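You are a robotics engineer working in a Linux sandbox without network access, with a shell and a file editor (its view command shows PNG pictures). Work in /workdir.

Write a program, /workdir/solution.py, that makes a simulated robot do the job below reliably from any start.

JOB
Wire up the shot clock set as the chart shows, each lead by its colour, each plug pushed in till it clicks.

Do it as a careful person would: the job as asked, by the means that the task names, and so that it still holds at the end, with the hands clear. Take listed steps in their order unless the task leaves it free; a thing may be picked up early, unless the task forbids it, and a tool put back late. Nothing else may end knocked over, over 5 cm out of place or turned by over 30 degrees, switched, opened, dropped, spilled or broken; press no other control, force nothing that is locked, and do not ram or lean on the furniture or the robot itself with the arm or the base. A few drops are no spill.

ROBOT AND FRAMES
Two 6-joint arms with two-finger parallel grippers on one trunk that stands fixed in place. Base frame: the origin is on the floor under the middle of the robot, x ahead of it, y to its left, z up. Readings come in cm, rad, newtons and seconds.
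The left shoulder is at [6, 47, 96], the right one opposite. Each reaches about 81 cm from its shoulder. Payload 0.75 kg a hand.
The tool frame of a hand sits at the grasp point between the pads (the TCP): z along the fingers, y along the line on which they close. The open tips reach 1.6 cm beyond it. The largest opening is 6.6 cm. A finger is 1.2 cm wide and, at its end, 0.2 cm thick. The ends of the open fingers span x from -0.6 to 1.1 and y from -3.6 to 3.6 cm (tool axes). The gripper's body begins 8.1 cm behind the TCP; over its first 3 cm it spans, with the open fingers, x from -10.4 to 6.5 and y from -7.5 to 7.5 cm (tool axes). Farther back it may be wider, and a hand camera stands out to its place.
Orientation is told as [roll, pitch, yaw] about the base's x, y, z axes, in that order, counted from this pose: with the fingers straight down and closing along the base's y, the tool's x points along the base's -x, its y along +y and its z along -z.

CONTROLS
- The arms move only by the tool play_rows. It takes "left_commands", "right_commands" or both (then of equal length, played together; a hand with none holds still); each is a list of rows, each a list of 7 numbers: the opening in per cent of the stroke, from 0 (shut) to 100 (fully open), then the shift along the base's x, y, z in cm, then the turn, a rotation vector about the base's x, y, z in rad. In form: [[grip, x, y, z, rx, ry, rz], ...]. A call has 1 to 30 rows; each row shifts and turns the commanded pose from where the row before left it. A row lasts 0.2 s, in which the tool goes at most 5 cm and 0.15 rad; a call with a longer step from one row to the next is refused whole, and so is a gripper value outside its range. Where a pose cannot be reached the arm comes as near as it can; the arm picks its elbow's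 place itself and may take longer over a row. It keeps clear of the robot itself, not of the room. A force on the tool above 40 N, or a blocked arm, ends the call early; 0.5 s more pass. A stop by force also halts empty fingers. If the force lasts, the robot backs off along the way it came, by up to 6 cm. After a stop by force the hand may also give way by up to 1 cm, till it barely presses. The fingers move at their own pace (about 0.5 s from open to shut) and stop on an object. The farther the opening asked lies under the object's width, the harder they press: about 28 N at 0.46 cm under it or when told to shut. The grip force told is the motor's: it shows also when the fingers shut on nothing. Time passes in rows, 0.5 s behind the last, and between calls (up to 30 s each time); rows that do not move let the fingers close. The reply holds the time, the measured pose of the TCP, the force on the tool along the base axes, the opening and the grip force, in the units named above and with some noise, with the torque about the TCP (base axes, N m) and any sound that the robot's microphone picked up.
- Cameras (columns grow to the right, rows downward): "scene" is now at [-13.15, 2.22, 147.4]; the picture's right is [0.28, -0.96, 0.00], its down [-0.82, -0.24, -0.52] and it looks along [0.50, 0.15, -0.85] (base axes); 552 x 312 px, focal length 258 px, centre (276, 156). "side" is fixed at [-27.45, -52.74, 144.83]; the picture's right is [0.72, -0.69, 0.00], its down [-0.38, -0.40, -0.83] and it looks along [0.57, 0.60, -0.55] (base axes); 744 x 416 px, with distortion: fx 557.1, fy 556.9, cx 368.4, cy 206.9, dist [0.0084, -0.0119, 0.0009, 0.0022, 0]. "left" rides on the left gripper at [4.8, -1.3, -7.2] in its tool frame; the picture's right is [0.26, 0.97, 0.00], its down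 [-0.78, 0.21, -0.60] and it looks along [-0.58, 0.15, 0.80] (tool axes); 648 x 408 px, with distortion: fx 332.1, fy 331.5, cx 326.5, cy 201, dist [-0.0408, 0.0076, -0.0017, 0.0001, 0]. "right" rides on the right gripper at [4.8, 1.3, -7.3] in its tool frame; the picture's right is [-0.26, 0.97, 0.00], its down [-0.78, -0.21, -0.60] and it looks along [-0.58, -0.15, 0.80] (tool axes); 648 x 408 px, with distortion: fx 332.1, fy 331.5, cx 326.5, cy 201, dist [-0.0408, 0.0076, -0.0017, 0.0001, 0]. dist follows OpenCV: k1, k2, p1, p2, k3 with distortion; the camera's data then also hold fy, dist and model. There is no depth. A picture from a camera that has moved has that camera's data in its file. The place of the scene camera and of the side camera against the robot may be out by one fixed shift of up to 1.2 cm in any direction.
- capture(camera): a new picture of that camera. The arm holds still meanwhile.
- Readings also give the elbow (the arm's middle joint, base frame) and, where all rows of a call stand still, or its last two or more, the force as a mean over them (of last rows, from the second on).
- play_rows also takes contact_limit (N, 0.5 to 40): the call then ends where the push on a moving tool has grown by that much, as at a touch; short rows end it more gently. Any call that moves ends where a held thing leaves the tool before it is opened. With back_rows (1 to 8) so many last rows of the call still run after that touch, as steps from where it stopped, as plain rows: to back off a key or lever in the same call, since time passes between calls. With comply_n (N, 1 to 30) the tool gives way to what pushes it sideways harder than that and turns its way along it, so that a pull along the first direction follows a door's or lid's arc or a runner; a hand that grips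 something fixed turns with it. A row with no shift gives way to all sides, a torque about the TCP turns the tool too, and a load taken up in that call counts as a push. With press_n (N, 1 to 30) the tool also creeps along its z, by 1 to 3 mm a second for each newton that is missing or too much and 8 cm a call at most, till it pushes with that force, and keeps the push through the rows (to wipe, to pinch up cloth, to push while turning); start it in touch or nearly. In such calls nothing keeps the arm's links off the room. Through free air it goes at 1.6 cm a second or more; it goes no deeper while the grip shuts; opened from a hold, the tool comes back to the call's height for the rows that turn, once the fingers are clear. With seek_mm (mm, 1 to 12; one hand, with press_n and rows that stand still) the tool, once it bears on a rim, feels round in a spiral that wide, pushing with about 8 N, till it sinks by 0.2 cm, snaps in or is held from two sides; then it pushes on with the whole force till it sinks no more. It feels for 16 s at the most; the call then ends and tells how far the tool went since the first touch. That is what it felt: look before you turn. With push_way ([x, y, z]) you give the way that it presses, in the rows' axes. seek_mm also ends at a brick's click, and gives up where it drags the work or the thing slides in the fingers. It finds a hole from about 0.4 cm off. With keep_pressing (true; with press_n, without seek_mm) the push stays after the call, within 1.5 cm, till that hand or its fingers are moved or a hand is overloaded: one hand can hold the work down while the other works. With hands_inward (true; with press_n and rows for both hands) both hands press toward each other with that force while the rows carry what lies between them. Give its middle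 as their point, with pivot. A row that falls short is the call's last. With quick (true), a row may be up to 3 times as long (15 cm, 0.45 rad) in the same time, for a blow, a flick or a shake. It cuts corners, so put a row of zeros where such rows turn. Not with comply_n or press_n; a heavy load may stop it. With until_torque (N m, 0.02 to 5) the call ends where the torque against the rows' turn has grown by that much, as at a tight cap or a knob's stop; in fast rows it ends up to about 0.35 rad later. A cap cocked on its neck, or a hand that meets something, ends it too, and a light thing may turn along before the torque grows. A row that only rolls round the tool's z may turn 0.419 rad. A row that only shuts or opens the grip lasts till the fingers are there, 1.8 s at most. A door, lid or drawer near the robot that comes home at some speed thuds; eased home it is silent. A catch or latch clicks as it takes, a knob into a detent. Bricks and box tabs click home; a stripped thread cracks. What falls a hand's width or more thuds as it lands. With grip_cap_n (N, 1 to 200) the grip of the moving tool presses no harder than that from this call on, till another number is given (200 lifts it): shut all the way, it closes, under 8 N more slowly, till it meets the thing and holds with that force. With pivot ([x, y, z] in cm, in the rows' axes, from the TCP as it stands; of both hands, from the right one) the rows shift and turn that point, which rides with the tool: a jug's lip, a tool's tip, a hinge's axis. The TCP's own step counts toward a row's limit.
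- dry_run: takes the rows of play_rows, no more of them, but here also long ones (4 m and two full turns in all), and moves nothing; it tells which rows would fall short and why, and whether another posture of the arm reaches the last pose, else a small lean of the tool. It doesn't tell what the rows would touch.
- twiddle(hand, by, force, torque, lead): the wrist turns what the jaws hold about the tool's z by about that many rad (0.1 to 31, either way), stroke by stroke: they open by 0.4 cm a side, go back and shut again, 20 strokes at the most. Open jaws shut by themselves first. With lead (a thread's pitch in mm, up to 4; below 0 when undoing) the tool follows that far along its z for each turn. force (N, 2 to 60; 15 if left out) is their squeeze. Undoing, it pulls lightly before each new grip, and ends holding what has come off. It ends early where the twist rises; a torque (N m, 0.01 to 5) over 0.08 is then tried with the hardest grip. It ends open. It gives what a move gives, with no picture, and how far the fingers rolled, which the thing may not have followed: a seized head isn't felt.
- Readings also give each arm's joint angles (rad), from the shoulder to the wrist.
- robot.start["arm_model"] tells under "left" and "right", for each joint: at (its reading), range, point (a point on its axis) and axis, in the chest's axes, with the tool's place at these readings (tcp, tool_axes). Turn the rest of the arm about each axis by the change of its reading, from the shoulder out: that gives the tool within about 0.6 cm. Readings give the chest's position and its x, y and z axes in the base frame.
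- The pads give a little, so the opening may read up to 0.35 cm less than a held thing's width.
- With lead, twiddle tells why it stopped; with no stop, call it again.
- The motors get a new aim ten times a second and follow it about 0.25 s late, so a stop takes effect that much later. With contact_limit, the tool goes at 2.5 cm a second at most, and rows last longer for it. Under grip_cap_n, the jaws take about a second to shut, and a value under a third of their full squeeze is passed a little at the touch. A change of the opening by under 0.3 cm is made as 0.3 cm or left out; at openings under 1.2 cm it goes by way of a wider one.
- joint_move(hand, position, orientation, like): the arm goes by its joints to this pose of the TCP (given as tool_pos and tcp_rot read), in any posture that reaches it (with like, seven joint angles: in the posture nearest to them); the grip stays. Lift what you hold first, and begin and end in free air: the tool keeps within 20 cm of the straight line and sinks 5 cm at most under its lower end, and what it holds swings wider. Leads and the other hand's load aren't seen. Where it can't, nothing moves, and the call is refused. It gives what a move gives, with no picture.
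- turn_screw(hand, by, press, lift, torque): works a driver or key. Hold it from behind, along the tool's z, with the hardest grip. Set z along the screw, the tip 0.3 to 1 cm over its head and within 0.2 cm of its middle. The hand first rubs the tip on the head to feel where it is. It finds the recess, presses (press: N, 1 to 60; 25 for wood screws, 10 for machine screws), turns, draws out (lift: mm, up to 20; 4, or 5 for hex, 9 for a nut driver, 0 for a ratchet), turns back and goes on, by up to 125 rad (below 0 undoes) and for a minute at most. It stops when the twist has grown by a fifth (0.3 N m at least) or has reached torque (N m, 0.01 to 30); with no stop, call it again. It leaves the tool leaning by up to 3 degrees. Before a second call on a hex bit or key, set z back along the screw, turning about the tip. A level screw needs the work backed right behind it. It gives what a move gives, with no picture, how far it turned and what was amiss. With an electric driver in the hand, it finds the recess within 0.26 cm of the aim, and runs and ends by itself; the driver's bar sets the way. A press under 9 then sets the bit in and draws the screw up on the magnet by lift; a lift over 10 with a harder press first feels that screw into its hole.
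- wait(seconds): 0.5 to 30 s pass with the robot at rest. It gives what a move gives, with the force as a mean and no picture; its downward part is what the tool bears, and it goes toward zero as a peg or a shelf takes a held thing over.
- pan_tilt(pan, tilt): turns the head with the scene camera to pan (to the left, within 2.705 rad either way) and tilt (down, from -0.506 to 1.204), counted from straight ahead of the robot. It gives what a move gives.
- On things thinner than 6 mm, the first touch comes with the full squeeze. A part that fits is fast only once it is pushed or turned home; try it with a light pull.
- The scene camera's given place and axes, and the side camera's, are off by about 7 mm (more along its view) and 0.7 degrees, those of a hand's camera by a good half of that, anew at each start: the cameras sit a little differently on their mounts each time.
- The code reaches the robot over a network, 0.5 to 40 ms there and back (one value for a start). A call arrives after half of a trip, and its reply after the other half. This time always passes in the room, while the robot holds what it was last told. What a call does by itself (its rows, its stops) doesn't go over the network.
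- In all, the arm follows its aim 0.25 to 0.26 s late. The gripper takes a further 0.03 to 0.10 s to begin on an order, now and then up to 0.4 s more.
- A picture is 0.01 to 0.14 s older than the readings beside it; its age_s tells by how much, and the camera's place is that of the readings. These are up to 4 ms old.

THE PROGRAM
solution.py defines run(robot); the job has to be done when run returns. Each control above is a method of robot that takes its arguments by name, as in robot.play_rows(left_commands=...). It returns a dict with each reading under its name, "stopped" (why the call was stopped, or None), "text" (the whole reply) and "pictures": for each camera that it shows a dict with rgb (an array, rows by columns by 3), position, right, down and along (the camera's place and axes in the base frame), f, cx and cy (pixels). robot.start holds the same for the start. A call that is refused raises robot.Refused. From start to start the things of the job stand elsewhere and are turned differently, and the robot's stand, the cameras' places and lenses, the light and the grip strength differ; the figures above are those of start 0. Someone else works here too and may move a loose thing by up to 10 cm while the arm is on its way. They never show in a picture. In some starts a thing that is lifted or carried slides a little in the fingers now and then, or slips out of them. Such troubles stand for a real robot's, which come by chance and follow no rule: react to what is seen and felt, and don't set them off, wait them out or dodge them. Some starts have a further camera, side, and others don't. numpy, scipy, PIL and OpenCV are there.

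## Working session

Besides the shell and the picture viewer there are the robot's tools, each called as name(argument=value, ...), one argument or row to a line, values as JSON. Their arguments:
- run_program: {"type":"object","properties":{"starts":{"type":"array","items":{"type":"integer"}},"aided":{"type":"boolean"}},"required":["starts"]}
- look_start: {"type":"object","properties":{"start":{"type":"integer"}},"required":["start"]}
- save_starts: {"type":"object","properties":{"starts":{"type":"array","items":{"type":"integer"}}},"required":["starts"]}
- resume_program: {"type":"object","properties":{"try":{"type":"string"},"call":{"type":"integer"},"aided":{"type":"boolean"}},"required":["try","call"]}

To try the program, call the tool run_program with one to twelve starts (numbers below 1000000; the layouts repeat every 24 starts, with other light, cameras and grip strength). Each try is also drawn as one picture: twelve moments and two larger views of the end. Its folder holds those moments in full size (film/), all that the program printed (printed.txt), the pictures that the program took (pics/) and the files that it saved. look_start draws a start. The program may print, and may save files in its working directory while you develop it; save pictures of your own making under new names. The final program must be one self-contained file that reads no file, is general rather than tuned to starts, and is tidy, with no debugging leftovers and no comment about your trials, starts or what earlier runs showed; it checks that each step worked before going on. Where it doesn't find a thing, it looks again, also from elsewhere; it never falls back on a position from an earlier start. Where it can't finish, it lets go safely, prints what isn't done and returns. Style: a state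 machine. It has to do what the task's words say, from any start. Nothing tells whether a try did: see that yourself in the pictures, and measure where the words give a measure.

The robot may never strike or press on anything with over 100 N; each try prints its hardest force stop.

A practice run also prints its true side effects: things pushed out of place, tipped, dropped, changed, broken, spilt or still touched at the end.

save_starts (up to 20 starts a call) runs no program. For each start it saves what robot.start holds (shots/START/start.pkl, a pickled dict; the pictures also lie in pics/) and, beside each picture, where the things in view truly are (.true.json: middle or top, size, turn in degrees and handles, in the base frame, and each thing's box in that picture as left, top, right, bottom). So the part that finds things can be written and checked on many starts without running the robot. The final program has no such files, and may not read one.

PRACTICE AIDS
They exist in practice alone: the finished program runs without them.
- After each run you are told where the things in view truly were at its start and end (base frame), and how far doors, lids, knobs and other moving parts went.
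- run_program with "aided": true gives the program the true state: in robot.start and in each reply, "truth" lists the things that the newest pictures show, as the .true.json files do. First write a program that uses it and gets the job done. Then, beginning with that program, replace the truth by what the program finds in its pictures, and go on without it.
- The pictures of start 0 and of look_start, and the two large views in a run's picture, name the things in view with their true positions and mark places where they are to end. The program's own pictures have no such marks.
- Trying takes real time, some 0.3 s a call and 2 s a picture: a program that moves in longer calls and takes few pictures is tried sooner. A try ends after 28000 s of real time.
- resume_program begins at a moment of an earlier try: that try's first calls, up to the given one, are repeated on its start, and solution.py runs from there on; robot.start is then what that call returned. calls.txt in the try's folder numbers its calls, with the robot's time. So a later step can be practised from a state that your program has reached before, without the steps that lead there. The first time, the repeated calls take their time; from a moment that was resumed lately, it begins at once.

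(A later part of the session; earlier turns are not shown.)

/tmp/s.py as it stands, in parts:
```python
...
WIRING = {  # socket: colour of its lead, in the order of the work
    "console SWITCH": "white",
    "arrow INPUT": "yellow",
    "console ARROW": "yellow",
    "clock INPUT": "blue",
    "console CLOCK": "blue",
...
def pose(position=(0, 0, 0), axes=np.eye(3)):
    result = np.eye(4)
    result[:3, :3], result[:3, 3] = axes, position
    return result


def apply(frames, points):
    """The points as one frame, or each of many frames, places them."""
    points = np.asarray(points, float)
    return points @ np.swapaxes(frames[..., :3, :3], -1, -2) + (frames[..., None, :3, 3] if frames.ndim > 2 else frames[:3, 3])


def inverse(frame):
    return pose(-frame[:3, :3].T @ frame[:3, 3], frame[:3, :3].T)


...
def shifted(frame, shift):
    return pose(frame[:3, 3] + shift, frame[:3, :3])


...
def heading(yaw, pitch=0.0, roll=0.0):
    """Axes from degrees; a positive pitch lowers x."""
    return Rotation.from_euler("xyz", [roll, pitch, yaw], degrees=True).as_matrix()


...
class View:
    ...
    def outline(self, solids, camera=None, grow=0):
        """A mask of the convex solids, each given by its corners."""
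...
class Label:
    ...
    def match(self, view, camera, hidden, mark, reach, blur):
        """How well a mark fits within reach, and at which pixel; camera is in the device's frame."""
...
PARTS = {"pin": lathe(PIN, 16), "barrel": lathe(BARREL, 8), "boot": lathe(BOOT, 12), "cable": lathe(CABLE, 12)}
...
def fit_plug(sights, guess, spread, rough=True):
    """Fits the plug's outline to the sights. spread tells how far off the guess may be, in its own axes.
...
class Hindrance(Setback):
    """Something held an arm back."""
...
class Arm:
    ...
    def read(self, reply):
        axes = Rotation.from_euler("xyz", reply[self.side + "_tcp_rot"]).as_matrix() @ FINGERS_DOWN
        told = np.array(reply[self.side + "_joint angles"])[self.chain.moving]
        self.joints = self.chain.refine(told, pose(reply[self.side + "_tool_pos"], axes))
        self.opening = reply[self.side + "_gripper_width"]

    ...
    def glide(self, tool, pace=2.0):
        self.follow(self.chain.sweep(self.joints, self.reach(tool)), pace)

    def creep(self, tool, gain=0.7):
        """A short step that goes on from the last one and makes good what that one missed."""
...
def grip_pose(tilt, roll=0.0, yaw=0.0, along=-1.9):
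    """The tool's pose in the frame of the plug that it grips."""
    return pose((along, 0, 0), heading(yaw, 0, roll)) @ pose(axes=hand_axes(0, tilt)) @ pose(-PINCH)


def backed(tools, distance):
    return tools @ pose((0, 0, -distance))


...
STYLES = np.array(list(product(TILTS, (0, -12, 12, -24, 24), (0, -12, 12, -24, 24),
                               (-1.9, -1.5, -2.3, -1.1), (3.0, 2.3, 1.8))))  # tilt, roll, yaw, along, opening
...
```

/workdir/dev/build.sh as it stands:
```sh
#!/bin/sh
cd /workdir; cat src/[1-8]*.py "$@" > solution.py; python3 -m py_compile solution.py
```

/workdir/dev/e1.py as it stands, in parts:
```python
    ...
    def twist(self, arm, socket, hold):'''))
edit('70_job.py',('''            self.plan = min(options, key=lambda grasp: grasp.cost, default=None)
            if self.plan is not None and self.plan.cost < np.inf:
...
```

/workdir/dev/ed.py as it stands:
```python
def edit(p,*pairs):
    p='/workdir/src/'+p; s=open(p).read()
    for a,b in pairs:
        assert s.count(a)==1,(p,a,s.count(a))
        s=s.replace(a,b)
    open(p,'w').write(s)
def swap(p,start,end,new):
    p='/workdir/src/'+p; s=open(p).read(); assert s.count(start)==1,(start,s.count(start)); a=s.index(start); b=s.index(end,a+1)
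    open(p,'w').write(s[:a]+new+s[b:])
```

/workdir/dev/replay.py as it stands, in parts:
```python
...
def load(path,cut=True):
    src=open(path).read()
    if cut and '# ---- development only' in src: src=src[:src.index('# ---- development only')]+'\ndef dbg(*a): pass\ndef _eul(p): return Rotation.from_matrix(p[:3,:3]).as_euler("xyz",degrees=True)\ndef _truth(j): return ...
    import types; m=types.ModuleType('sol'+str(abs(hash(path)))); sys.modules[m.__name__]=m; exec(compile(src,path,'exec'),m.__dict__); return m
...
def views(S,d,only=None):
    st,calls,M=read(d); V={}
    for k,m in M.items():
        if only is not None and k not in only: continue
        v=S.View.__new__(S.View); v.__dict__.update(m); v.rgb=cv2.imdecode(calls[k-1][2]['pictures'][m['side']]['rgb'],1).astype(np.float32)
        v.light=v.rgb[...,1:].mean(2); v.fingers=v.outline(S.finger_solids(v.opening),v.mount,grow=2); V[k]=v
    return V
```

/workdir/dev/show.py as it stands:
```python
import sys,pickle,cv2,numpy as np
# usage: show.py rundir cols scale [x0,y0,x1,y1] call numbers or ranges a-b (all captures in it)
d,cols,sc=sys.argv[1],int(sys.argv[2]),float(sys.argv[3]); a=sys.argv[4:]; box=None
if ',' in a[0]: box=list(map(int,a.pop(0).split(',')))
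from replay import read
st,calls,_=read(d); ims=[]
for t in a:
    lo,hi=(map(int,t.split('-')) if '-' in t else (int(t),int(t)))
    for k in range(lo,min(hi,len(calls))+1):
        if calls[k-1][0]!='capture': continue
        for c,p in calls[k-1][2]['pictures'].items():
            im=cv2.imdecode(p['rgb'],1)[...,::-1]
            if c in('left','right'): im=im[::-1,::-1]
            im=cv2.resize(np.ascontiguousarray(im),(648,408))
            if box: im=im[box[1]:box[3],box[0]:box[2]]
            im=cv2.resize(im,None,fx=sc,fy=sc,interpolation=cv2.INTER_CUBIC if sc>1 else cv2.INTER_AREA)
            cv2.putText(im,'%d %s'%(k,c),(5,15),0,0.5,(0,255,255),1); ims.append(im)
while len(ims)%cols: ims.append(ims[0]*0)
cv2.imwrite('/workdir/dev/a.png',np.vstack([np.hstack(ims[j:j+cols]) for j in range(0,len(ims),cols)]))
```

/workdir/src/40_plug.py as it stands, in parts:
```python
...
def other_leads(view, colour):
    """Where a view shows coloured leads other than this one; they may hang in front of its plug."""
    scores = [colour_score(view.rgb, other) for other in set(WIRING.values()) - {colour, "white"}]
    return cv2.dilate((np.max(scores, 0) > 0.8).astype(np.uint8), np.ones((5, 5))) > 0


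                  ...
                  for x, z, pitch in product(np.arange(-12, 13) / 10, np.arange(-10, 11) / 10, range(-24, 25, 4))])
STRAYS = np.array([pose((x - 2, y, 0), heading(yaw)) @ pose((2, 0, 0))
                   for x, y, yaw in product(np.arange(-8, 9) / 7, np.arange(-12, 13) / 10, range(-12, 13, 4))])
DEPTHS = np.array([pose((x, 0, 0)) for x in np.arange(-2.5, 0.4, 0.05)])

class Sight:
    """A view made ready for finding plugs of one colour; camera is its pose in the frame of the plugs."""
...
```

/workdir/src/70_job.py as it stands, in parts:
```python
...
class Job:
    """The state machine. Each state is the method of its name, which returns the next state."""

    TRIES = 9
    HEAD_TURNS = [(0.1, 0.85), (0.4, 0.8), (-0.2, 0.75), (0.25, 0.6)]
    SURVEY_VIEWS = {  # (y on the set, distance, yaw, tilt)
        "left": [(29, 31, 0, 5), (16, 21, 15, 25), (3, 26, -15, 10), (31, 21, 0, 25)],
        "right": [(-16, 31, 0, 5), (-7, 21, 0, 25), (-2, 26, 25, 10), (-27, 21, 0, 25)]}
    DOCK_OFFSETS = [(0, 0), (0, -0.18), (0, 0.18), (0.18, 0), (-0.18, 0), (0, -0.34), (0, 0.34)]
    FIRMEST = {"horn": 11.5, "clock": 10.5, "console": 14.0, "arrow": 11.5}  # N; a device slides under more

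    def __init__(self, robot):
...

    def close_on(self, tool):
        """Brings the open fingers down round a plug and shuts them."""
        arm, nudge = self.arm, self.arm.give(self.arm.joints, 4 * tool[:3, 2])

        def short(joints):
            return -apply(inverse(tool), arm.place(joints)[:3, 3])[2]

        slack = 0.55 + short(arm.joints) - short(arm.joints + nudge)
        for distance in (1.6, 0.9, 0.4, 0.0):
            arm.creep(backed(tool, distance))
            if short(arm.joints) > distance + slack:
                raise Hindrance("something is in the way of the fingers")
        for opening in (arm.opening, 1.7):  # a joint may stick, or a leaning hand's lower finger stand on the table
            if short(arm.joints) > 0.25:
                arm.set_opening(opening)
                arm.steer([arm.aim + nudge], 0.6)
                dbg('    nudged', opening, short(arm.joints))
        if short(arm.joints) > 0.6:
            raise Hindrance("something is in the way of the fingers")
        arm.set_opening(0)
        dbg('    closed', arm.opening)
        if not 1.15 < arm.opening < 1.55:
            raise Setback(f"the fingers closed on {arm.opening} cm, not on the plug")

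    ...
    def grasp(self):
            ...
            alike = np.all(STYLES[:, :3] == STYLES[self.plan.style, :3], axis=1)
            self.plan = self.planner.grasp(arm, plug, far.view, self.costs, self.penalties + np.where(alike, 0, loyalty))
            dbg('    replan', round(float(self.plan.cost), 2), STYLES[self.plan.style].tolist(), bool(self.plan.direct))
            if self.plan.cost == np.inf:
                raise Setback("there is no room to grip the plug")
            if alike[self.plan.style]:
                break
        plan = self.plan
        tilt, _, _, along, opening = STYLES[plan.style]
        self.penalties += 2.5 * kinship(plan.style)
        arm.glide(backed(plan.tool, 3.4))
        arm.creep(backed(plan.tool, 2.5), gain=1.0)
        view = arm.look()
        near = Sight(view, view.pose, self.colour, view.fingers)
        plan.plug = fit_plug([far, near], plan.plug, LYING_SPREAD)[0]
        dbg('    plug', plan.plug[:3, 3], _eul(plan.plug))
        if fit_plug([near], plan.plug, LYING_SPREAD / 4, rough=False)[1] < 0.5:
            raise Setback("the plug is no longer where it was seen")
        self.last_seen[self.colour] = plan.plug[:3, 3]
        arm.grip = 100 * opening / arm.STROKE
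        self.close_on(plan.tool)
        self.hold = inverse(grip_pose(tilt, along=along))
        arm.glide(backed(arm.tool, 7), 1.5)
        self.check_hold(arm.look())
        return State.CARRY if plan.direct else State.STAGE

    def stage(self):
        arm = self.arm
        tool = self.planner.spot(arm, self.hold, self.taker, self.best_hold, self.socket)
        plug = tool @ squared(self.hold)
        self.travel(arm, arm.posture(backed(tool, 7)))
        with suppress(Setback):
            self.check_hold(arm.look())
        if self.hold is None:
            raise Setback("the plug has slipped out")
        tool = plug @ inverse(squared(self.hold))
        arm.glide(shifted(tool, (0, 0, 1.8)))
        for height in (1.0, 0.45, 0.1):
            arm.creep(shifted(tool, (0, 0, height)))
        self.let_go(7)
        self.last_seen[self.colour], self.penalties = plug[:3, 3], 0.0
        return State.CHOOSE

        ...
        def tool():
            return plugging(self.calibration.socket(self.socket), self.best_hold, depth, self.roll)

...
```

View /workdir/dev/a.png

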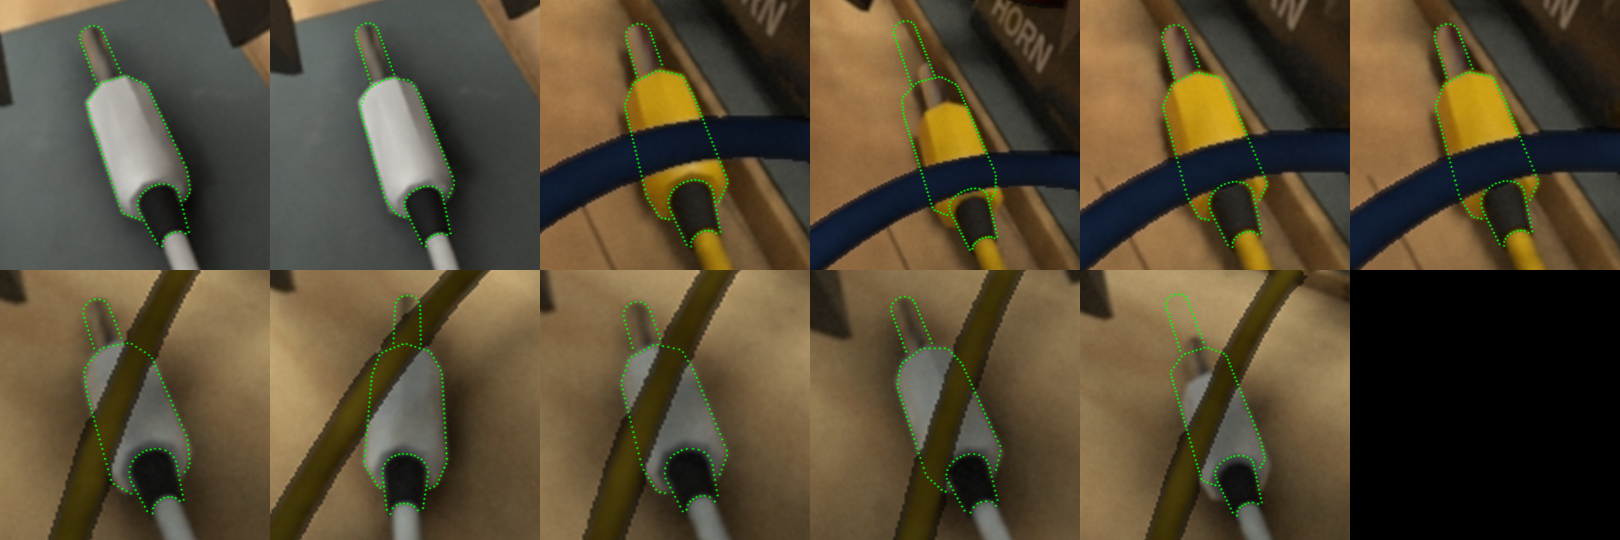

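```bash
cd /workdir && python3 - <<'E'
import sys; sys.path.insert(0,'dev')
from ed import edit
edit('40_plug.py',
('''STRAYS = np.array([pose((x - 2, y, 0), heading(yaw)) @ pose((2, 0, 0))
                   for x, y, yaw in product(np.arange(-8, 9) / 7, np.arange(-12, 13) / 10, range(-12, 13, 4))])
''','''STRAYS = np.array([pose((x - 2, y, z), heading(0, pitch)) @ pose((2, 0, 0)) for x, y, z, pitch
                   in product(np.arange(-8, 9) / 7, np.arange(-12, 13) / 10, np.arange(-2, 3) / 2, (-8, 0, 8))])
'''))
edit('70_job.py',
('''        near = Sight(view, view.pose, self.colour, view.fingers)
''','''        near = Sight(view, view.pose, self.colour, view.fingers | other_leads(view, self.colour))
'''),
('''    def close_on(self, tool):
        """Brings the open fingers down round a plug and shuts them."""
''','''    def close_on(self, tool, skew=0.0):
        """Brings the open fingers down round a plug that lies so many degrees askew to them, and shuts them."""
'''),
('''        if not 1.15 < arm.opening < 1.55:
''','''        if not 1.15 < arm.opening < 1.55 + 0.8 * abs(np.tan(np.radians(skew))):  # the board may keep it askew
'''),
('''        tilt, _, _, along, opening = STYLES[plan.style]
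''','''        tilt, _, yaw, along, opening = STYLES[plan.style]
'''),
('''        self.close_on(plan.tool)
        self.hold = inverse(grip_pose(tilt, along=along))
        arm.glide(backed(arm.tool, 7), 1.5)
''','''        self.close_on(plan.tool, yaw)
        self.hold = inverse(grip_pose(tilt, along=along))
        arm.glide(backed(arm.tool, 7), 1.0)
        if arm.opening > 1.6:
            raise Hindrance("the fingers have caught more than the plug")
'''),
('''        for height in (1.0, 0.45, 0.1):
            arm.creep(shifted(tool, (0, 0, height)))
''','''        for height in (1.2, 0.8, 0.4, 0.1):
            arm.creep(shifted(tool, (0, 0, height)))
            if height < 1 and arm.tool[2, 3] > tool[2, 3] + height + 0.3:  # it has come down on something
                break
'''),
('TRIES = 9','TRIES = 12'))
E
python3 dev/t6.py; grep -h -A9 " STAGE " runs/033*/log.txt | grep creep | awk '{print}' | sed 's/\] \[.*//; s/.*\[//' | awk '{print $3}' | sort -n | awk '{a[NR]=$1} END {print NR, a[1], a[2], a[3], a[4], a[5], a[6], a[int(NR/10)], a[int(NR/2)], a[NR]}'
```

```text
028_start77 31 white [ 46.05 -10.21  75.07] like 1.48 share 0.99 (array([-0.39,  0.  ,  0.16]), array([-6.37,  0.35,  1.16]))
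028_start77 38 white [ 46.14 -10.21  74.83] like 1.56 share 0.97 (array([-0.21,  0.12,  0.26]), array([ 0.97, -1.88,  1.74]))
033_start134 514 yellow [46.26 19.72 73.74] like 1.22 share 0.96 (array([-0.3 ,  0.25,  0.08]), array([-0.3 ,  1.72,  0.33]))
033_start134 522 yellow [45.81 19.67 74.76] like 1.41 share 0.93 (array([-0.37,  0.07, -0.86]), array([12.9 ,  9.87, -0.1 ]))
033_start134 551 yellow [46.43 19.57 73.71] like 1.4 share 0.98 (array([-0.25,  0.14,  0.18]), array([ 7.49, -0.49,  1.13]))
033_start134 559 yellow [46.46 19.59 73.73] like 1.4 share 0.98 (array([-0.18,  0.15,  0.1 ]), array([4.92, 0.35, 1.15]))
033_start144 499 white [37.27  7.57 74.44] like 0.79 share 0.88 (array([-0.49, -0.09, -0.16]), array([-10.99,   8.81,  -1.47]))
033_start144 506 white [37.05  7.7  74.64] like 1.08 share 0.93 (array([-0.24, -0.34, -0.6 ]), array([-11.56,   7.68,  -2.48]))
033_start144 513 white [37.1   7.68 74.47] like 0.79 share 0.9 (array([-0.24, -0.25, -0.47]), array([21.8 ,  7.69, -2.12]))
033_start144 520 white [37.32  7.59 73.62] like 1.01 share 0.94 (array([-0.32,  0.03,  0.41]), array([ 5.61, -0.26,  0.57]))
033_start144 527 white [37.02  7.72 74.68] like 0.75 share 0.89 (array([-0.13, -0.31, -0.81]), array([21.5 ,  9.59, -2.38]))
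89 -0.54 -0.48 -0.47 -0.42 -0.35 -0.35 -0.3 -0.04 0.21
```

```bash
cd /workdir && python3 - <<'E'
import glob,re
for f in sorted(glob.glob('runs/033*/log.txt')+glob.glob('runs/029*/log.txt')):
    L=open(f).read().split('\n'); out=[]
    for i,l in enumerate(L):
        if ' STAGE ' in l:
            z=[]
            for m in L[i+1:i+30]:
                if 'CHOOSE' in m: break
                if 'creep' in m: z.append(m[m.index('[')+1:m.index(']')].split()[2])
            out.append(','.join(z))
    print(f[5:17],' | '.join(out))
E
cat > dev/t7.py <<'E'
# near views: does hiding the other leads change the share?
import sys,re,glob; sys.path.insert(0,'dev')
from replay import *
open('/tmp/s.py','w').write(''.join(open(f).read() for f in sorted(glob.glob('src/*.py')))+'\n# ---- development only')
S=load('/tmp/s.py')
for d in sorted(glob.glob('runs/033*')):
    L=open(d+'/log.txt').read().split('\n'); C=[]
    for l in L:
        if ' GRASP ' in l: col=S.WIRING[' '.join(l.split()[2:4])]
        m=re.match(r'#(\d+)     plug \[(.*)\] \[(.*)\]',l)
        if m: r,p,y=map(float,m[3].split()); C.append((int(m[1]),col,S.pose(list(map(float,m[2].split())),S.heading(y,p,r))))
    V=views(S,d,{c[0] for c in C}); out=[]
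    for k,col,p in C:
        v=V[k]; o=S.other_leads(v,col)
        a,b=(S.fit_plug([S.Sight(v,v.pose,col,h)],p,S.LYING_SPREAD/4,rough=False) for h in (v.fingers,v.fingers|o))
        m=v.outline([S.apply(p,S.PARTS['barrel'])],grow=2)
        out.append('%s %.2f/%.2f %.2f h%.2f'%(col[0],a[1],b[1],np.linalg.norm((a[0]-b[0])[:3,3]),o[m].mean()))
    print(d[5:],' | '.join(out))
E
python3 dev/t7.py
```

```text
029_start100 -0.06,-0.15,-0.14 | 0.19,0.01,-0.26
029_start102 0.,0.01,-0.19 | -0.09,-0.07,-0.15 | -0.,0.11,0.01
029_start106 0.01,-0.06,-0.27 | 0.1,0.02,-0.05 | -0.01,-0.05,-0.21
029_start112 0.31,-0.12,-0.4 | -0.12,0.05,-0.17
029_start113 0.11,-0.19,-0.42 | 0.04,0.01,-0.12 | 0.18,0.21,-0.12
029_start114 0.21,-0.12,-0.05 | -0.04,-0.25,-0.37 | -0.26,-0.21,-0.2 | -0.05,0.05,-0.13
029_start115 0.04,-0.1,-0.13 | -0.1,-0.01,0.07
029_start117 -0.11,-0.03,0.01 | -0.,-0.05,0.08 | 0.09,0.02,-0.15
029_start118 -0.03,0.01,-0.06 | 0.04,-0.04,-0.12
029_start96/ -0.05,0.04,-0.14
033_start133 -0.02,-0.13,-0.35 | 0.01,-0.15,-0.28
033_start134 0.05,-0.01,-0. | 0.18,0.07,-0.02
033_start135 0.,-0.13,-0.42 | 0.1,-0.27,-0.15 | -0.1,-0.04,-0.08
033_start136 0.01,-0.17,-0.35 | -0.,0.1,-0.02
033_start137 0.01,-0.21,-0.47 | 0.05,-0.03,-0.24
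033_start138 -0.01,-0.09,-0.27 | 0.05,-0.11,0.04
033_start139 0.13,0.11,-0.02 | -0.05,-0.04,0.01 | -0.26,-0.18,0.02 | -0.02,-0.08,-0.34
033_start140 0.09,0.01,-0.03 | 0.05,-0.07,-0.25
033_start141 0.03,-0.05,-0. | 0.14,-0.01,0.01
033_start142 0.,0.03,-0.06 | 0.21,-0.14,-0.48
033_start143 0.16,-0.05,-0.3 | 0.14,-0.03,-0.05
033_start144 -0.08,-0.54 | -0.04,-0.03,-0.19 | -0.12,-0.11,0.05 | 0.09,-0.1,-0.18 | 0.01,-0.15,-0.12
033_start133 w 0.87/0.87 0.00 h0.00 | y 0.89/0.89 0.00 h0.00 | y 0.88/0.88 0.00 h0.00 | y 0.88/0.87 0.02 h0.03 | b 0.84/0.84 0.00 h0.00 | b 0.93/0.93 0.00 h0.00 | b 0.84/0.90 0.02 h0.02 | r 0.93/0.93 0.00 h0.00 | r 0.89/0.89 0.00 h0.00
033_start134 w 0.83/0.83 0.00 h0.00 | y 0.84/0.84 0.00 h0.00 | y 0.81/0.81 0.00 h0.00 | y 0.88/0.88 0.00 h0.00 | y 0.86/0.86 0.00 h0.00 | y 0.86/0.86 0.00 h0.00 | y 0.88/0.88 0.00 h0.00 | b 0.88/0.88 0.00 h0.00 | b 0.85/0.85 0.00 h0.00 | b 0.81/0.80 0.00 h0.00 | r 0.83/0.83 0.00 h0.00 | r 0.89/0.89 0.00 h0.00 | y 0.94/0.94 0.00 h0.00
033_start135 w 0.95/0.95 0.00 h0.00 | y 0.92/0.92 0.00 h0.00 | y 0.91/0.91 0.02 h0.03 | y 0.87/0.89 0.06 h0.05 | b 0.89/0.89 0.00 h0.00 | b 0.95/0.95 0.00 h0.00 | b 0.93/0.93 0.00 h0.00 | r 0.86/0.86 0.00 h0.00 | r 0.77/0.91 0.00 h0.03 | r 0.91/0.91 0.00 h0.00 | r 0.84/0.84 0.00 h0.00 | r 0.82/0.82 0.00 h0.00
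033_start136 w 0.90/0.90 0.00 h0.00 | y 0.89/0.89 0.00 h0.00 | y 0.89/0.89 0.00 h0.00 | y 0.93/0.93 0.00 h0.00 | b 0.93/0.93 0.00 h0.00 | b 0.89/0.89 0.00 h0.00 | b 0.96/0.96 0.00 h0.00 | r 0.91/0.91 0.00 h0.00 | r 0.93/0.93 0.00 h0.00
033_start137 w 0.94/0.94 0.00 h0.00 | y 0.86/0.86 0.00 h0.00 | y 0.84/0.91 0.06 h0.04 | y 0.88/0.88 0.00 h0.00 | b 0.86/0.86 0.00 h0.00 | b 0.90/0.90 0.00 h0.00 | b 0.86/0.86 0.00 h0.00 | r 0.84/0.84 0.00 h0.00 | r 0.91/0.91 0.00 h0.00
033_start138 w 0.82/0.82 0.00 h0.00 | y 0.90/0.90 0.00 h0.00 | y 0.81/0.81 0.00 h0.00 | y 0.85/0.85 0.00 h0.00 | b 0.85/0.85 0.00 h0.00 | b 0.82/0.82 0.00 h0.00 | b 0.88/0.90 0.00 h0.00 | r 0.88/0.88 0.00 h0.00 | r 0.88/0.88 0.00 h0.00
033_start139 w 0.86/0.86 0.00 h0.00 | y 0.84/0.84 0.00 h0.00 | y 0.80/0.80 0.00 h0.00 | y 0.91/0.91 0.00 h0.00 | y 0.87/0.87 0.00 h0.00 | y 0.92/0.92 0.00 h0.00 | b 0.89/0.89 0.00 h0.00 | b 0.96/0.96 0.00 h0.00 | b 0.91/0.91 0.00 h0.00 | b 0.95/0.96 0.00 h0.00 | r 0.74/0.74 0.00 h0.00 | r 0.78/0.78 0.00 h0.00
033_start140 w 0.85/0.85 0.00 h0.00 | y 0.93/0.93 0.00 h0.00 | y 0.92/0.90 0.03 h0.04 | y 0.82/0.82 0.00 h0.00 | b 0.87/0.87 0.00 h0.00 | b 0.94/0.94 0.00 h0.00 | b 0.88/0.88 0.00 h0.00 | r 0.91/0.91 0.00 h0.00 | r 0.91/0.91 0.00 h0.00
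033_start141 w 0.93/0.93 0.00 h0.00 | y 0.87/0.87 0.00 h0.00 | y 0.95/0.95 0.00 h0.00 | y 0.91/0.91 0.00 h0.00 | b 0.87/0.87 0.00 h0.00 | b 0.95/0.95 0.00 h0.00 | b 0.77/0.77 0.00 h0.00 | r 0.88/0.88 0.00 h0.00 | r 0.87/0.87 0.00 h0.00
033_start142 w 0.91/0.91 0.00 h0.00 | y 0.95/0.95 0.00 h0.00 | y 0.92/0.92 0.00 h0.00 | y 0.91/0.91 0.00 h0.00 | b 0.90/0.90 0.00 h0.00 | b 0.96/0.96 0.00 h0.00 | b 0.91/0.91 0.00 h0.00 | r 0.86/0.86 0.00 h0.00 | r 0.80/0.80 0.00 h0.00
033_start143 w 0.84/0.84 0.00 h0.00 | y 0.92/0.92 0.00 h0.00 | y 0.87/0.87 0.00 h0.00 | y 0.87/0.87 0.00 h0.00 | b 0.88/0.88 0.00 h0.00 | b 0.94/0.94 0.00 h0.00 | b 0.90/0.90 0.00 h0.00 | r 0.88/0.88 0.00 h0.00 | r 0.86/0.86 0.00 h0.00
033_start144 w 0.88/0.88 0.00 h0.00 | w 0.84/0.84 0.00 h0.00 | w 0.83/0.83 0.00 h0.00 | w 0.81/0.81 0.00 h0.00 | y 0.83/0.83 0.00 h0.00 | y 0.90/0.90 0.00 h0.00 | y 0.93/0.93 0.00 h0.00 | b 0.86/0.86 0.00 h0.00 | b 0.88/0.88 0.00 h0.00 | r 0.84/0.84 0.00 h0.00 | r 0.90/0.90 0.00 h0.00
```

```bash
cd /workdir && sh dev/build.sh dev/debug.py && echo ok
```

```text
ok
```

run_program(
  starts=[158,168,152,159,162,163,145,147,148,149],
)

```text
start 158: the program ran to its end; ended at 916 s after 535 calls; force stops 0; side effects: none; picture: runs/034_start158/film.png
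truly, at the start (base frame, cm): blue lead middle [28.2, 11.4, 73.4]; blue plug middle [24.7, 27.8, 73.7], turned 21.0 degrees; blue plug middle [28.6, 28.5, 73.7], turned 27.0 degrees; red lead middle [33.9, 16.8, 73.5]; red plug middle [32.9, 33.5, 73.7], turned 153.0 degrees; red plug middle [36.9, 33.7, 73.7], turned -178.0 degrees; yellow lead middle [41.7, 19.4, 73.5]; yellow plug middle [40.7, 36.1, 73.7], turned 43.0 degrees; yellow plug middle [44.7, 36.2, 73.7], turned 164.0 degrees; white lead middle [32.8, -26.9, 74.3]; white plug middle [35.8, -12.0, 74.8], turned 2.0 degrees; hand switch middle [28.8, -12.2, 75.3], turned -88.0 degrees; game console middle [53.5, -6.0, 77.3], turned -89.0 degrees; shot clock middle [53.0, 17.5, 80.8], turned -89.0 degrees; shot clock set board middle [53.5, 0.5, 73.5], turned -89.0 degrees; game horn middle [52.8, 33.5, 79.8], turned -89.0 degrees
truly, at the end (base frame, cm): blue lead middle [35.4, 2.3, 75.4]; blue plug middle [49.5, -8.8, 77.6], turned -87.0 degrees; blue plug middle [49.0, 13.1, 77.6], turned 87.0 degrees; red lead middle [32.3, 27.1, 75.3]; red plug middle [48.7, 33.5, 77.6], turned 89.0 degrees; red plug middle [49.0, 22.1, 77.6], turned 88.0 degrees; yellow lead middle [36.4, -11.9, 75.8]; yellow plug middle [49.3, -29.5, 77.6], turned -89.0 degrees; yellow plug middle [49.8, 3.1, 77.6], turned 92.0 degrees; white lead middle [35.0, -24.8, 75.0]; white plug middle [49.4, -14.9, 77.6], turned -91.0 degrees; game horn middle [53.7, 33.5, 79.8], turned -90.0 degrees; possession arrow middle [54.3, -29.5, 79.8], turned -89.0 degrees; hand switch board middle [32.6, -24.6, 73.5], turned -88.0 degrees
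dock, console ARROW: the plug has slid in the fingers
All plugs are home.

start 168: the program ran to its end; ended at 944 s after 551 calls; force stops 0; side effects: none; picture: runs/034_start168/film.png
truly, at the start (base frame, cm): blue lead middle [30.7, 30.5, 73.5]; blue plug middle [30.4, 47.3, 73.7], turned 26.0 degrees; blue plug middle [34.4, 47.1, 73.7], turned -22.0 degrees; red lead middle [23.5, 20.9, 73.4]; red plug middle [23.5, 37.7, 73.7], turned 7.0 degrees; red plug middle [27.5, 37.5, 73.7], turned -2.0 degrees; yellow lead middle [34.4, 20.3, 73.6]; yellow plug middle [39.9, 34.1, 73.8], turned -51.0 degrees; yellow plug middle [38.0, 37.6, 73.7], turned 74.0 degrees; white lead middle [30.7, -20.2, 74.3]; white plug middle [35.1, -5.6, 74.8], turned -3.0 degrees; hand switch middle [28.1, -5.2, 75.3], turned -93.0 degrees; game console middle [49.9, -2.3, 77.3], turned -87.0 degrees; hand switch board middle [30.9, -17.4, 73.5], turned -93.0 degrees; shot clock middle [48.6, 21.2, 80.8], turned -87.0 degrees; shot clock set board middle [49.7, 4.2, 73.5], turned -87.0 degrees
truly, at the end (base frame, cm): blue lead middle [31.9, 5.4, 75.4]; blue plug middle [46.6, -5.5, 77.6], turned -89.0 degrees; blue plug middle [45.2, 16.6, 77.6], turned 88.0 degrees; red lead middle [28.1, 29.9, 75.2]; red plug middle [45.1, 25.6, 77.6], turned 89.0 degrees; yellow lead middle [32.8, -8.6, 76.0]; yellow plug middle [46.9, -26.1, 77.6], turned -87.0 degrees; yellow plug middle [46.5, 6.5, 77.6], turned 105.0 degrees; white lead middle [31.6, -19.5, 75.0]; white plug middle [46.6, -11.5, 77.6], turned -89.0 degrees; game horn middle [49.0, 37.0, 79.8], turned -87.0 degrees; possession arrow middle [51.9, -25.9, 79.8], turned -87.0 degrees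; shot clock middle [50.2, 21.1, 80.8], turned -90.0 degrees; hand switch board middle [30.9, -17.4, 73.5], turned -93.0 degrees
dock, console SWITCH: the tip missed the hole
dock, console SWITCH: the tip missed the hole
All plugs are home.

start 152: the program ran to its end; ended at 898 s after 520 calls; force stops 0; side effects: none; picture: runs/034_start152/film.png
truly, at the start (base frame, cm): blue lead middle [29.4, 11.0, 73.4]; blue plug middle [24.8, 27.3, 73.7], turned 171.0 degrees; blue plug middle [28.8, 28.0, 73.7], turned 26.0 degrees; red lead middle [31.7, 20.3, 73.7]; red plug middle [32.7, 37.1, 73.7], turned -43.0 degrees; red plug middle [36.8, 36.6, 73.7], turned 5.0 degrees; yellow lead middle [40.8, 15.6, 73.4]; yellow plug middle [40.1, 32.3, 73.7], turned 46.0 degrees; yellow plug middle [44.1, 32.3, 73.7], turned 30.0 degrees; white lead middle [36.3, -23.4, 74.3]; white plug middle [38.6, -8.3, 74.8], turned 5.0 degrees; hand switch middle [31.6, -8.8, 75.3], turned -85.0 degrees; game console middle [53.4, -3.6, 77.3], turned -89.0 degrees; hand switch board middle [36.1, -20.5, 73.5], turned -85.0 degrees; game horn middle [52.4, 35.8, 79.8], turned -89.0 degrees; shot clock set board middle [53.4, 2.9, 73.5], turned -89.0 degrees
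truly, at the end (base frame, cm): blue lead middle [38.3, 5.1, 77.6]; blue plug middle [48.7, 15.3, 77.6], turned 91.0 degrees; blue plug middle [49.2, -6.6, 77.6], turned 90.0 degrees; red lead middle [38.9, 20.4, 76.4]; red plug middle [48.2, 35.8, 77.6], turned 92.0 degrees; red plug middle [48.5, 24.3, 77.6], turned 91.0 degrees; yellow lead middle [34.8, -10.9, 76.1]; yellow plug middle [49.4, -27.1, 77.6], turned -89.0 degrees; yellow plug middle [49.0, 5.4, 77.6], turned 95.0 degrees; white lead middle [36.5, -22.5, 75.0]; white plug middle [49.3, -12.6, 77.6], turned -89.0 degrees; game horn middle [53.3, 35.9, 79.8], turned -89.0 degrees; possession arrow middle [54.5, -27.1, 79.8], turned -89.0 degrees; hand switch board middle [36.1, -21.0, 73.5], turned -86.0 degrees; shot clock middle [53.6, 19.9, 80.8], turned -89.0 degrees
All plugs are home.

start 159: the program ran to its end; ended at 973 s after 538 calls; force stops 0; side effects: none; picture: runs/034_start159/film.png
truly, at the start (base frame, cm): blue lead middle [27.3, 15.4, 73.4]; blue plug middle [24.8, 32.0, 73.7], turned 17.0 degrees; blue plug middle [28.8, 32.5, 73.7], turned 24.0 degrees; red lead middle [33.3, 16.5, 73.5]; red plug middle [32.8, 33.2, 73.7], turned -66.0 degrees; red plug middle [36.8, 33.2, 73.7], turned 14.0 degrees; yellow lead middle [43.6, 18.1, 73.4]; yellow plug middle [43.3, 34.8, 73.7], turned 10.0 degrees; yellow plug middle [47.3, 34.8, 73.7], turned 8.0 degrees; white lead middle [38.0, -32.9, 74.3]; white plug middle [41.3, -18.0, 74.8], turned 1.0 degrees; hand switch middle [34.3, -18.1, 75.3], turned -89.0 degrees; game horn middle [58.0, 32.1, 79.8], turned -91.0 degrees; game console middle [57.3, -7.4, 77.3], turned -91.0 degrees; shot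 clock middle [57.6, 16.1, 80.8], turned -91.0 degrees; shot clock set board middle [57.5, -0.9, 73.5], turned -91.0 degrees
truly, at the end (base frame, cm): blue lead middle [39.8, 1.0, 75.0]; blue plug middle [53.0, -10.4, 77.6], turned -91.0 degrees; blue plug middle [53.6, 12.0, 77.6], turned 79.0 degrees; red lead middle [47.8, 30.8, 75.8]; red plug middle [54.2, 21.0, 77.6], turned -93.0 degrees; red plug middle [54.3, 32.2, 77.6], turned 88.0 degrees; yellow lead middle [47.6, -15.1, 76.4]; yellow plug middle [53.2, 1.6, 77.6], turned 91.0 degrees; white lead middle [40.4, -28.3, 75.0]; white plug middle [52.9, -16.4, 77.6], turned -90.0 degrees; hand switch board middle [38.0, -30.0, 73.5], turned -89.0 degrees; possession arrow middle [57.4, -30.9, 79.8], turned -91.0 degrees; game horn middle [59.4, 32.1, 79.8], turned -91.0 degrees; hand switch middle [34.3, -18.0, 75.3], turned -90.0 degrees
All plugs are home.

start 162: the program ran to its end; ended at 856 s after 490 calls; force stops 0; side effects: none; picture: runs/034_start162/film.png
truly, at the start (base frame, cm): blue lead middle [25.3, 14.1, 73.4]; blue plug middle [25.7, 30.8, 73.7], turned 8.0 degrees; blue plug middle [29.7, 30.6, 73.7], turned 12.0 degrees; red lead middle [33.8, 15.6, 73.4]; red plug middle [33.3, 32.3, 73.7], turned 16.0 degrees; red plug middle [37.3, 32.3, 73.7], turned 17.0 degrees; yellow lead middle [40.2, 15.7, 73.5]; yellow plug middle [40.8, 32.5, 73.7], turned -10.0 degrees; yellow plug middle [44.7, 32.2, 73.7], turned 5.0 degrees; white lead middle [32.2, -27.7, 74.3]; white plug middle [37.1, -13.3, 74.8], turned -6.0 degrees; hand switch middle [30.2, -12.6, 75.3], turned -96.0 degrees; game console middle [53.9, -3.5, 77.3], turned -91.0 degrees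; shot clock set board middle [54.1, 3.0, 73.5], turned -91.0 degrees; hand switch board middle [32.5, -24.9, 73.5], turned -96.0 degrees; shot clock middle [54.1, 20.0, 80.8], turned -91.0 degrees
truly, at the end (base frame, cm): blue lead middle [38.6, 2.3, 76.7]; blue plug middle [50.5, 15.8, 77.6], turned 89.0 degrees; blue plug middle [49.4, -6.3, 77.7], turned -92.0 degrees; red lead middle [34.1, 30.2, 75.2]; red plug middle [50.8, 36.1, 77.6], turned 87.0 degrees; red plug middle [50.6, 24.8, 77.6], turned 89.0 degrees; yellow lead middle [34.8, -10.0, 75.8]; yellow plug middle [48.9, -26.8, 77.6], turned -92.0 degrees; yellow plug middle [49.7, 5.6, 77.6], turned 102.0 degrees; white lead middle [36.6, -23.2, 75.0]; white plug middle [49.3, -12.4, 77.6], turned -91.0 degrees; game horn middle [55.8, 36.0, 79.8], turned -91.0 degrees; hand switch board middle [32.5, -24.9, 73.5], turned -96.0 degrees; possession arrow middle [54.0, -27.0, 79.8], turned -91.0 degrees; shot clock middle [55.6, 20.3, 80.8], turned -90.0 degrees
All plugs are home.

start 163: the program ran to its end; ended at 844 s after 490 calls; force stops 0; side effects: none; picture: runs/034_start163/film.png
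truly, at the start (base frame, cm): blue lead middle [19.5, 17.6, 68.4]; blue plug middle [24.4, 31.3, 73.7], turned -32.0 degrees; blue plug middle [28.2, 29.8, 73.7], turned -27.0 degrees; red lead middle [33.8, 15.6, 73.4]; red plug middle [33.3, 32.3, 73.7], turned 10.0 degrees; red plug middle [37.3, 32.3, 73.7], turned 14.0 degrees; yellow lead middle [44.0, 16.7, 73.4]; yellow plug middle [42.7, 33.4, 73.7], turned 13.0 degrees; yellow plug middle [46.7, 33.6, 73.7], turned 11.0 degrees; white lead middle [37.4, -30.7, 74.3]; white plug middle [38.8, -15.5, 74.8], turned 8.0 degrees; game horn middle [57.1, 34.0, 79.8], turned -92.0 degrees; hand switch middle [31.9, -16.5, 75.3], turned -82.0 degrees; shot clock middle [56.7, 18.0, 80.8], turned -92.0 degrees; game console middle [56.3, -5.5, 77.3], turned -92.0 degrees; hand switch board middle [37.0, -27.9, 73.5], turned -82.0 degrees
truly, at the end (base frame, cm): blue lead middle [39.8, 0.2, 75.5]; blue plug middle [51.6, -8.4, 77.6], turned -92.0 degrees; blue plug middle [52.2, 13.6, 77.6], turned -91.0 degrees; red lead middle [36.0, 28.5, 75.2]; red plug middle [52.7, 34.2, 77.6], turned 86.0 degrees; red plug middle [52.4, 22.6, 77.6], turned 87.0 degrees; yellow lead middle [45.8, -16.0, 75.1]; yellow plug middle [50.9, -28.8, 77.6], turned -91.0 degrees; yellow plug middle [51.9, 3.6, 77.6], turned -88.0 degrees; white lead middle [40.8, -26.3, 75.1]; white plug middle [51.5, -14.4, 77.6], turned -91.0 degrees; hand switch board middle [37.0, -27.9, 73.5], turned -82.0 degrees; game horn middle [57.8, 34.0, 79.8], turned -92.0 degrees; possession arrow middle [56.0, -29.0, 79.8], turned -92.0 degrees; hand switch middle [31.8, -16.5, 75.3], turned -83.0 degrees
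grasp, clock INPUT: the left arm did not finish its move: stopped in row 2 (left hand): the held thing left the tool; the commanded pose is now the measured one
All plugs are home.

start 145: the program ran to its end; ended at 1535 s after 855 calls; force stops 0; side effects: none; picture: runs/034_start145/film.png
truly, at the start (base frame, cm): blue lead middle [34.8, 27.3, 73.4]; blue plug middle [39.4, 43.6, 73.7], turned -48.0 degrees; blue plug middle [43.1, 42.1, 73.7], turned -115.0 degrees; red lead middle [36.9, 17.4, 73.5]; red plug middle [31.1, 33.0, 73.7], turned -167.0 degrees; red plug middle [34.8, 34.4, 74.2], turned 129.0 degrees; yellow lead middle [41.0, 16.2, 73.5]; yellow plug middle [40.5, 33.0, 73.7], turned 83.0 degrees; yellow plug middle [44.5, 32.8, 73.7], turned 101.0 degrees; white lead middle [36.9, -24.3, 74.3]; white plug middle [38.3, -9.1, 74.8], turned 8.0 degrees; hand switch middle [31.4, -10.1, 75.3], turned -82.0 degrees; game horn middle [57.1, 32.3, 79.8], turned -92.0 degrees; hand switch board middle [36.5, -21.5, 73.5], turned -82.0 degrees; game console middle [55.8, -7.1, 77.3], turned -92.0 degrees; shot clock middle [56.5, 16.4, 80.8], turned -92.0 degrees
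truly, at the end (base frame, cm): blue lead middle [36.9, 0.2, 75.7]; blue plug middle [51.1, -10.0, 77.6], turned 88.0 degrees; blue plug middle [51.8, 12.0, 77.6], turned 85.0 degrees; red lead middle [21.1, 1.8, 65.8]; red plug middle [17.0, 6.2, 59.6], turned 36.0 degrees; yellow lead middle [45.8, -15.2, 76.6]; yellow plug middle [51.5, 2.0, 77.6], turned -92.0 degrees; yellow plug middle [50.3, -30.4, 77.6], turned -92.0 degrees; white lead middle [37.4, -24.3, 75.0]; white plug middle [50.9, -16.0, 77.6], turned -91.0 degrees; possession arrow middle [55.3, -30.6, 79.8], turned -92.0 degrees; game horn middle [57.5, 32.4, 79.8], turned -92.0 degrees; hand switch board middle [36.5, -21.5, 73.5], turned -82.0 degrees
search, clock HORN: no red plug is found that can be gripped
search, clock HORN: no red plug is found that can be gripped
search, horn INPUT: no red plug is found that can be gripped
search, horn INPUT: no red plug is found that can be gripped
search, clock HORN: no red plug is found that can be gripped
search, horn INPUT: no red plug is found that can be gripped
search, clock HORN: no red plug is found that can be gripped
search, horn INPUT: no red plug is found that can be gripped
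Not done: clock HORN (red), horn INPUT (red)

start 147: the program ran to its end; ended at 883 s after 493 calls; force stops 0; side effects: none; picture: runs/034_start147/film.png
truly, at the start (base frame, cm): blue lead middle [44.8, 30.7, 73.3]; blue plug middle [39.7, 46.8, 73.8], turned 13.0 degrees; blue plug middle [43.8, 47.7, 73.7], turned 2.0 degrees; red lead middle [34.4, 22.5, 73.4]; red plug middle [30.3, 38.8, 73.7], turned 21.0 degrees; red plug middle [34.2, 39.6, 73.7], turned 24.0 degrees; yellow lead middle [44.3, 20.1, 73.4]; yellow plug middle [41.1, 36.7, 73.7], turned 35.0 degrees; yellow plug middle [45.4, 37.1, 73.7], turned 6.0 degrees; white lead middle [38.3, -26.7, 74.3]; white plug middle [42.3, -11.9, 74.8], turned -2.0 degrees; hand switch middle [35.3, -11.7, 75.3], turned -92.0 degrees; game console middle [56.4, -0.1, 77.3], turned -88.0 degrees; game horn middle [54.5, 39.3, 79.8], turned -88.0 degrees; shot clock middle [55.2, 23.4, 80.8], turned -88.0 degrees; shot clock set board middle [56.2, 6.4, 73.5], turned -88.0 degrees
truly, at the end (base frame, cm): blue lead middle [45.7, 5.2, 74.8]; blue plug middle [51.3, 18.6, 77.6], turned 91.0 degrees; blue plug middle [52.2, -3.6, 77.6], turned -86.0 degrees; red lead middle [34.3, 32.4, 75.3]; red plug middle [50.8, 39.1, 77.6], turned 91.0 degrees; red plug middle [50.9, 27.6, 77.6], turned 91.0 degrees; yellow lead middle [46.9, -9.4, 75.4]; yellow plug middle [52.9, -23.8, 77.6], turned -88.0 degrees; yellow plug middle [51.6, 8.4, 77.6], turned 93.0 degrees; white lead middle [43.1, -21.7, 75.4]; white plug middle [52.6, -9.6, 77.6], turned -87.0 degrees; game horn middle [55.8, 39.3, 79.8], turned -88.0 degrees; hand switch board middle [38.4, -23.8, 73.5], turned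 -92.0 degrees; shot clock middle [56.1, 23.3, 80.8], turned -88.0 degrees; possession arrow middle [57.9, -23.6, 79.8], turned -88.0 degrees
All plugs are home.

start 148: the program ran to its end; ended at 821 s after 477 calls; force stops 0; side effects: none; picture: runs/034_start148/film.png
truly, at the start (base frame, cm): blue lead middle [19.4, 18.1, 69.5]; blue plug middle [24.2, 32.8, 73.7], turned -30.0 degrees; blue plug middle [28.0, 31.4, 73.7], turned -24.0 degrees; red lead middle [29.7, 23.5, 73.4]; red plug middle [31.6, 40.2, 73.8], turned -9.0 degrees; red plug middle [35.6, 39.5, 73.7], turned -10.0 degrees; yellow lead middle [39.2, 22.8, 73.4]; yellow plug middle [42.8, 39.2, 73.7], turned -3.0 degrees; yellow plug middle [46.7, 38.2, 73.7], turned -5.0 degrees; white lead middle [39.1, -22.3, 74.3]; white plug middle [42.1, -7.3, 74.8], turned 2.0 degrees; hand switch middle [35.1, -7.6, 75.3], turned -88.0 degrees; game console middle [56.5, -2.0, 77.3], turned -91.0 degrees; hand switch board middle [39.0, -19.4, 73.5], turned -88.0 degrees; shot clock set board middle [56.7, 4.5, 73.5], turned -91.0 degrees; shot clock middle [56.8, 21.5, 80.8], turned -91.0 degrees
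truly, at the end (base frame, cm): blue lead middle [39.0, 5.3, 75.6]; blue plug middle [52.0, -4.9, 77.6], turned -91.0 degrees; blue plug middle [52.6, 17.2, 77.6], turned -91.0 degrees; red lead middle [36.4, 31.7, 75.4]; red plug middle [53.0, 37.6, 77.6], turned 87.0 degrees; red plug middle [52.8, 26.2, 77.6], turned 87.0 degrees; yellow lead middle [37.1, -8.1, 75.3]; yellow plug middle [52.2, 7.1, 77.6], turned -89.0 degrees; yellow plug middle [51.4, -25.3, 77.6], turned -91.0 degrees; white lead middle [39.0, -20.7, 75.0]; white plug middle [51.8, -10.9, 77.6], turned -91.0 degrees; game horn middle [58.0, 37.5, 79.8], turned -91.0 degrees; possession arrow middle [56.4, -25.5, 79.8], turned -92.0 degrees; hand switch board middle [39.0, -19.5, 73.5], turned -88.0 degrees; shot clock middle [57.7, 21.5, 80.8], turned -92.0 degrees
All plugs are home.

start 149: the program ran to its end; ended at 953 s after 550 calls; force stops 0; side effects: none; picture: runs/034_start149/film.png
truly, at the start (base frame, cm): blue lead middle [45.5, 25.8, 73.4]; blue plug middle [42.0, 42.3, 73.7], turned -174.0 degrees; blue plug middle [46.0, 42.9, 73.7], turned 179.0 degrees; red lead middle [32.2, 17.1, 73.4]; red plug middle [34.5, 33.6, 73.7], turned 1.0 degrees; red plug middle [38.5, 33.0, 73.7], turned 5.0 degrees; yellow lead middle [45.5, 15.7, 73.4]; yellow plug middle [45.0, 32.5, 73.7], turned 121.0 degrees; yellow plug middle [48.9, 32.3, 73.7], turned 174.0 degrees; white lead middle [40.4, -25.1, 74.3]; white plug middle [45.8, -10.8, 74.8], turned -7.0 degrees; hand switch middle [38.9, -9.9, 75.3], turned -97.0 degrees; game horn middle [58.1, 32.6, 79.8], turned -89.0 degrees; hand switch board middle [40.8, -22.3, 73.5], turned -97.0 degrees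; shot clock middle [58.3, 16.6, 80.8], turned -89.0 degrees; game console middle [58.9, -6.9, 77.3], turned -89.0 degrees
truly, at the end (base frame, cm): blue lead middle [41.9, -0.9, 75.6]; blue plug middle [54.8, -10.0, 77.6], turned 50.0 degrees; blue plug middle [54.6, 12.0, 77.6], turned 83.0 degrees; red lead middle [37.7, 26.2, 75.2]; red plug middle [54.4, 21.0, 77.6], turned 90.0 degrees; yellow lead middle [42.6, -12.7, 75.4]; yellow plug middle [54.8, -30.4, 77.6], turned -90.0 degrees; yellow plug middle [54.5, 2.0, 77.7], turned 90.0 degrees; white lead middle [40.8, -24.2, 75.0]; white plug middle [55.0, -16.0, 77.6], turned -88.0 degrees; game horn middle [59.2, 32.6, 79.8], turned -89.0 degrees; hand switch board middle [40.9, -22.6, 73.5], turned -97.0 degrees; possession arrow middle [59.9, -30.3, 79.8], turned -90.0 degrees
All plugs are home.
```

```bash
cd /workdir && cp old/final_v1.py solution.py && grep -E "SETBACK|replan|  plug |STAGE|SEARCH|CARRY|DOCK|SEAT|spot|delay" runs/034_start145/log.txt | cut -c1-130 | sed -n 1,60p
```

```text
#25 SEARCH console SWITCH right
#27       delay [38.42 -8.4  74.04] 0.6
#27       delay [38.42 -8.4  74.04] 0.6
#31     replan 0.53 [30.0, 0.0, 0.0, -1.9, 3.0] True
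#34     plug [38.31 -8.51 74.85] [ 5.74 -0.73 97.93]
#41 CARRY console SWITCH right
#47 DOCK console SWITCH right
#60 SEAT console SWITCH right
#80 SEARCH arrow INPUT right
#83       delay [44.46 33.44 73.7 ] 0.0
#83       delay [44.46 33.44 73.7 ] 0.0
#83       delay [40.51 33.62 73.74] 0.0
#83       delay [40.51 33.62 73.74] 0.0
#83       spot [34.25  2.78 73.7 ] 20 4.4 0.06
#87     replan 5.16 [30.0, 0.0, -12.0, -1.9, 3.0] False
#90     plug [44.36 33.23 73.93] [-1.21  1.13 87.29]
#97 STAGE arrow INPUT left
#97       spot [38.75 -0.22 73.7 ] 0 2.81 0.0
#106 SEARCH arrow INPUT left
#112       delay [38.    2.63 73.62] 0.0
#112       delay [38.    2.63 73.62] 0.0
#112       delay [38.01  2.74 73.71] 0.0
#112       delay [38.01  2.74 73.71] 0.0
#112       delay [38.02  2.67 73.68] 0.0
#112       delay [38.02  2.67 73.68] 0.0
#117     replan 1.96 [30.0, 0.0, 0.0, -1.5, 2.3] True
#120     plug [37.97  2.65 73.79] [17.23  1.68 14.36]
#127 CARRY arrow INPUT right
#132 DOCK arrow INPUT right
#146 SEAT arrow INPUT right
#163 SEARCH console ARROW right
#167       delay [43.8  14.04 73.73] 0.0
#167       delay [43.8  14.04 73.73] 0.0
#172     replan 3.4 [30.0, -12.0, 0.0, -1.1, 2.3] True
#175     plug [43.68 13.87 73.94] [23.76  0.62 69.88]
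#186 CARRY console ARROW left
#191 DOCK console ARROW left
#204 SEAT console ARROW left
#222 SEARCH clock INPUT left
#224       delay [43.27 42.58 73.75] 0.0
#224       delay [43.27 42.58 73.75] 0.0
#224       delay [39.5  44.02 73.84] 0.0
#224       delay [39.5  44.02 73.84] 0.0
#228     replan 0.59 [30.0, 0.0, 0.0, -1.9, 3.0] True
#231     plug [43.07 42.6  73.85] [-3.98  0.2  68.58]
#238 CARRY clock INPUT left
#243 DOCK clock INPUT left
#257 SEAT clock INPUT left
#275 SEARCH console CLOCK left
#277       delay [39.46 43.9  73.74] 0.0
#277       delay [39.46 43.9  73.74] 0.0
#277       spot [38.14  0.66 73.7 ] 0 1.84 0.0
#281     replan 4.66 [30.0, 0.0, 0.0, -1.9, 3.0] False
#284     plug [39.33 44.   73.85] [-7.93  0.26 71.53]
#291 STAGE console CLOCK left
#291       spot [36.64 -0.84 73.7 ] 0 1.82 0.0
#300 SEARCH console CLOCK left
#302       delay [36.63 -1.51 73.72] 0.0
#302       delay [36.63 -1.51 73.72] 0.0
#307     replan 1.33 [30.0, 0.0, 0.0, -1.9, 3.0] True
```

```bash
cd /workdir && python3 dev/show.py runs/034_start145 3 0.8 83 108 112 165 167 224 277 279 302
```

```text
(no output)
```

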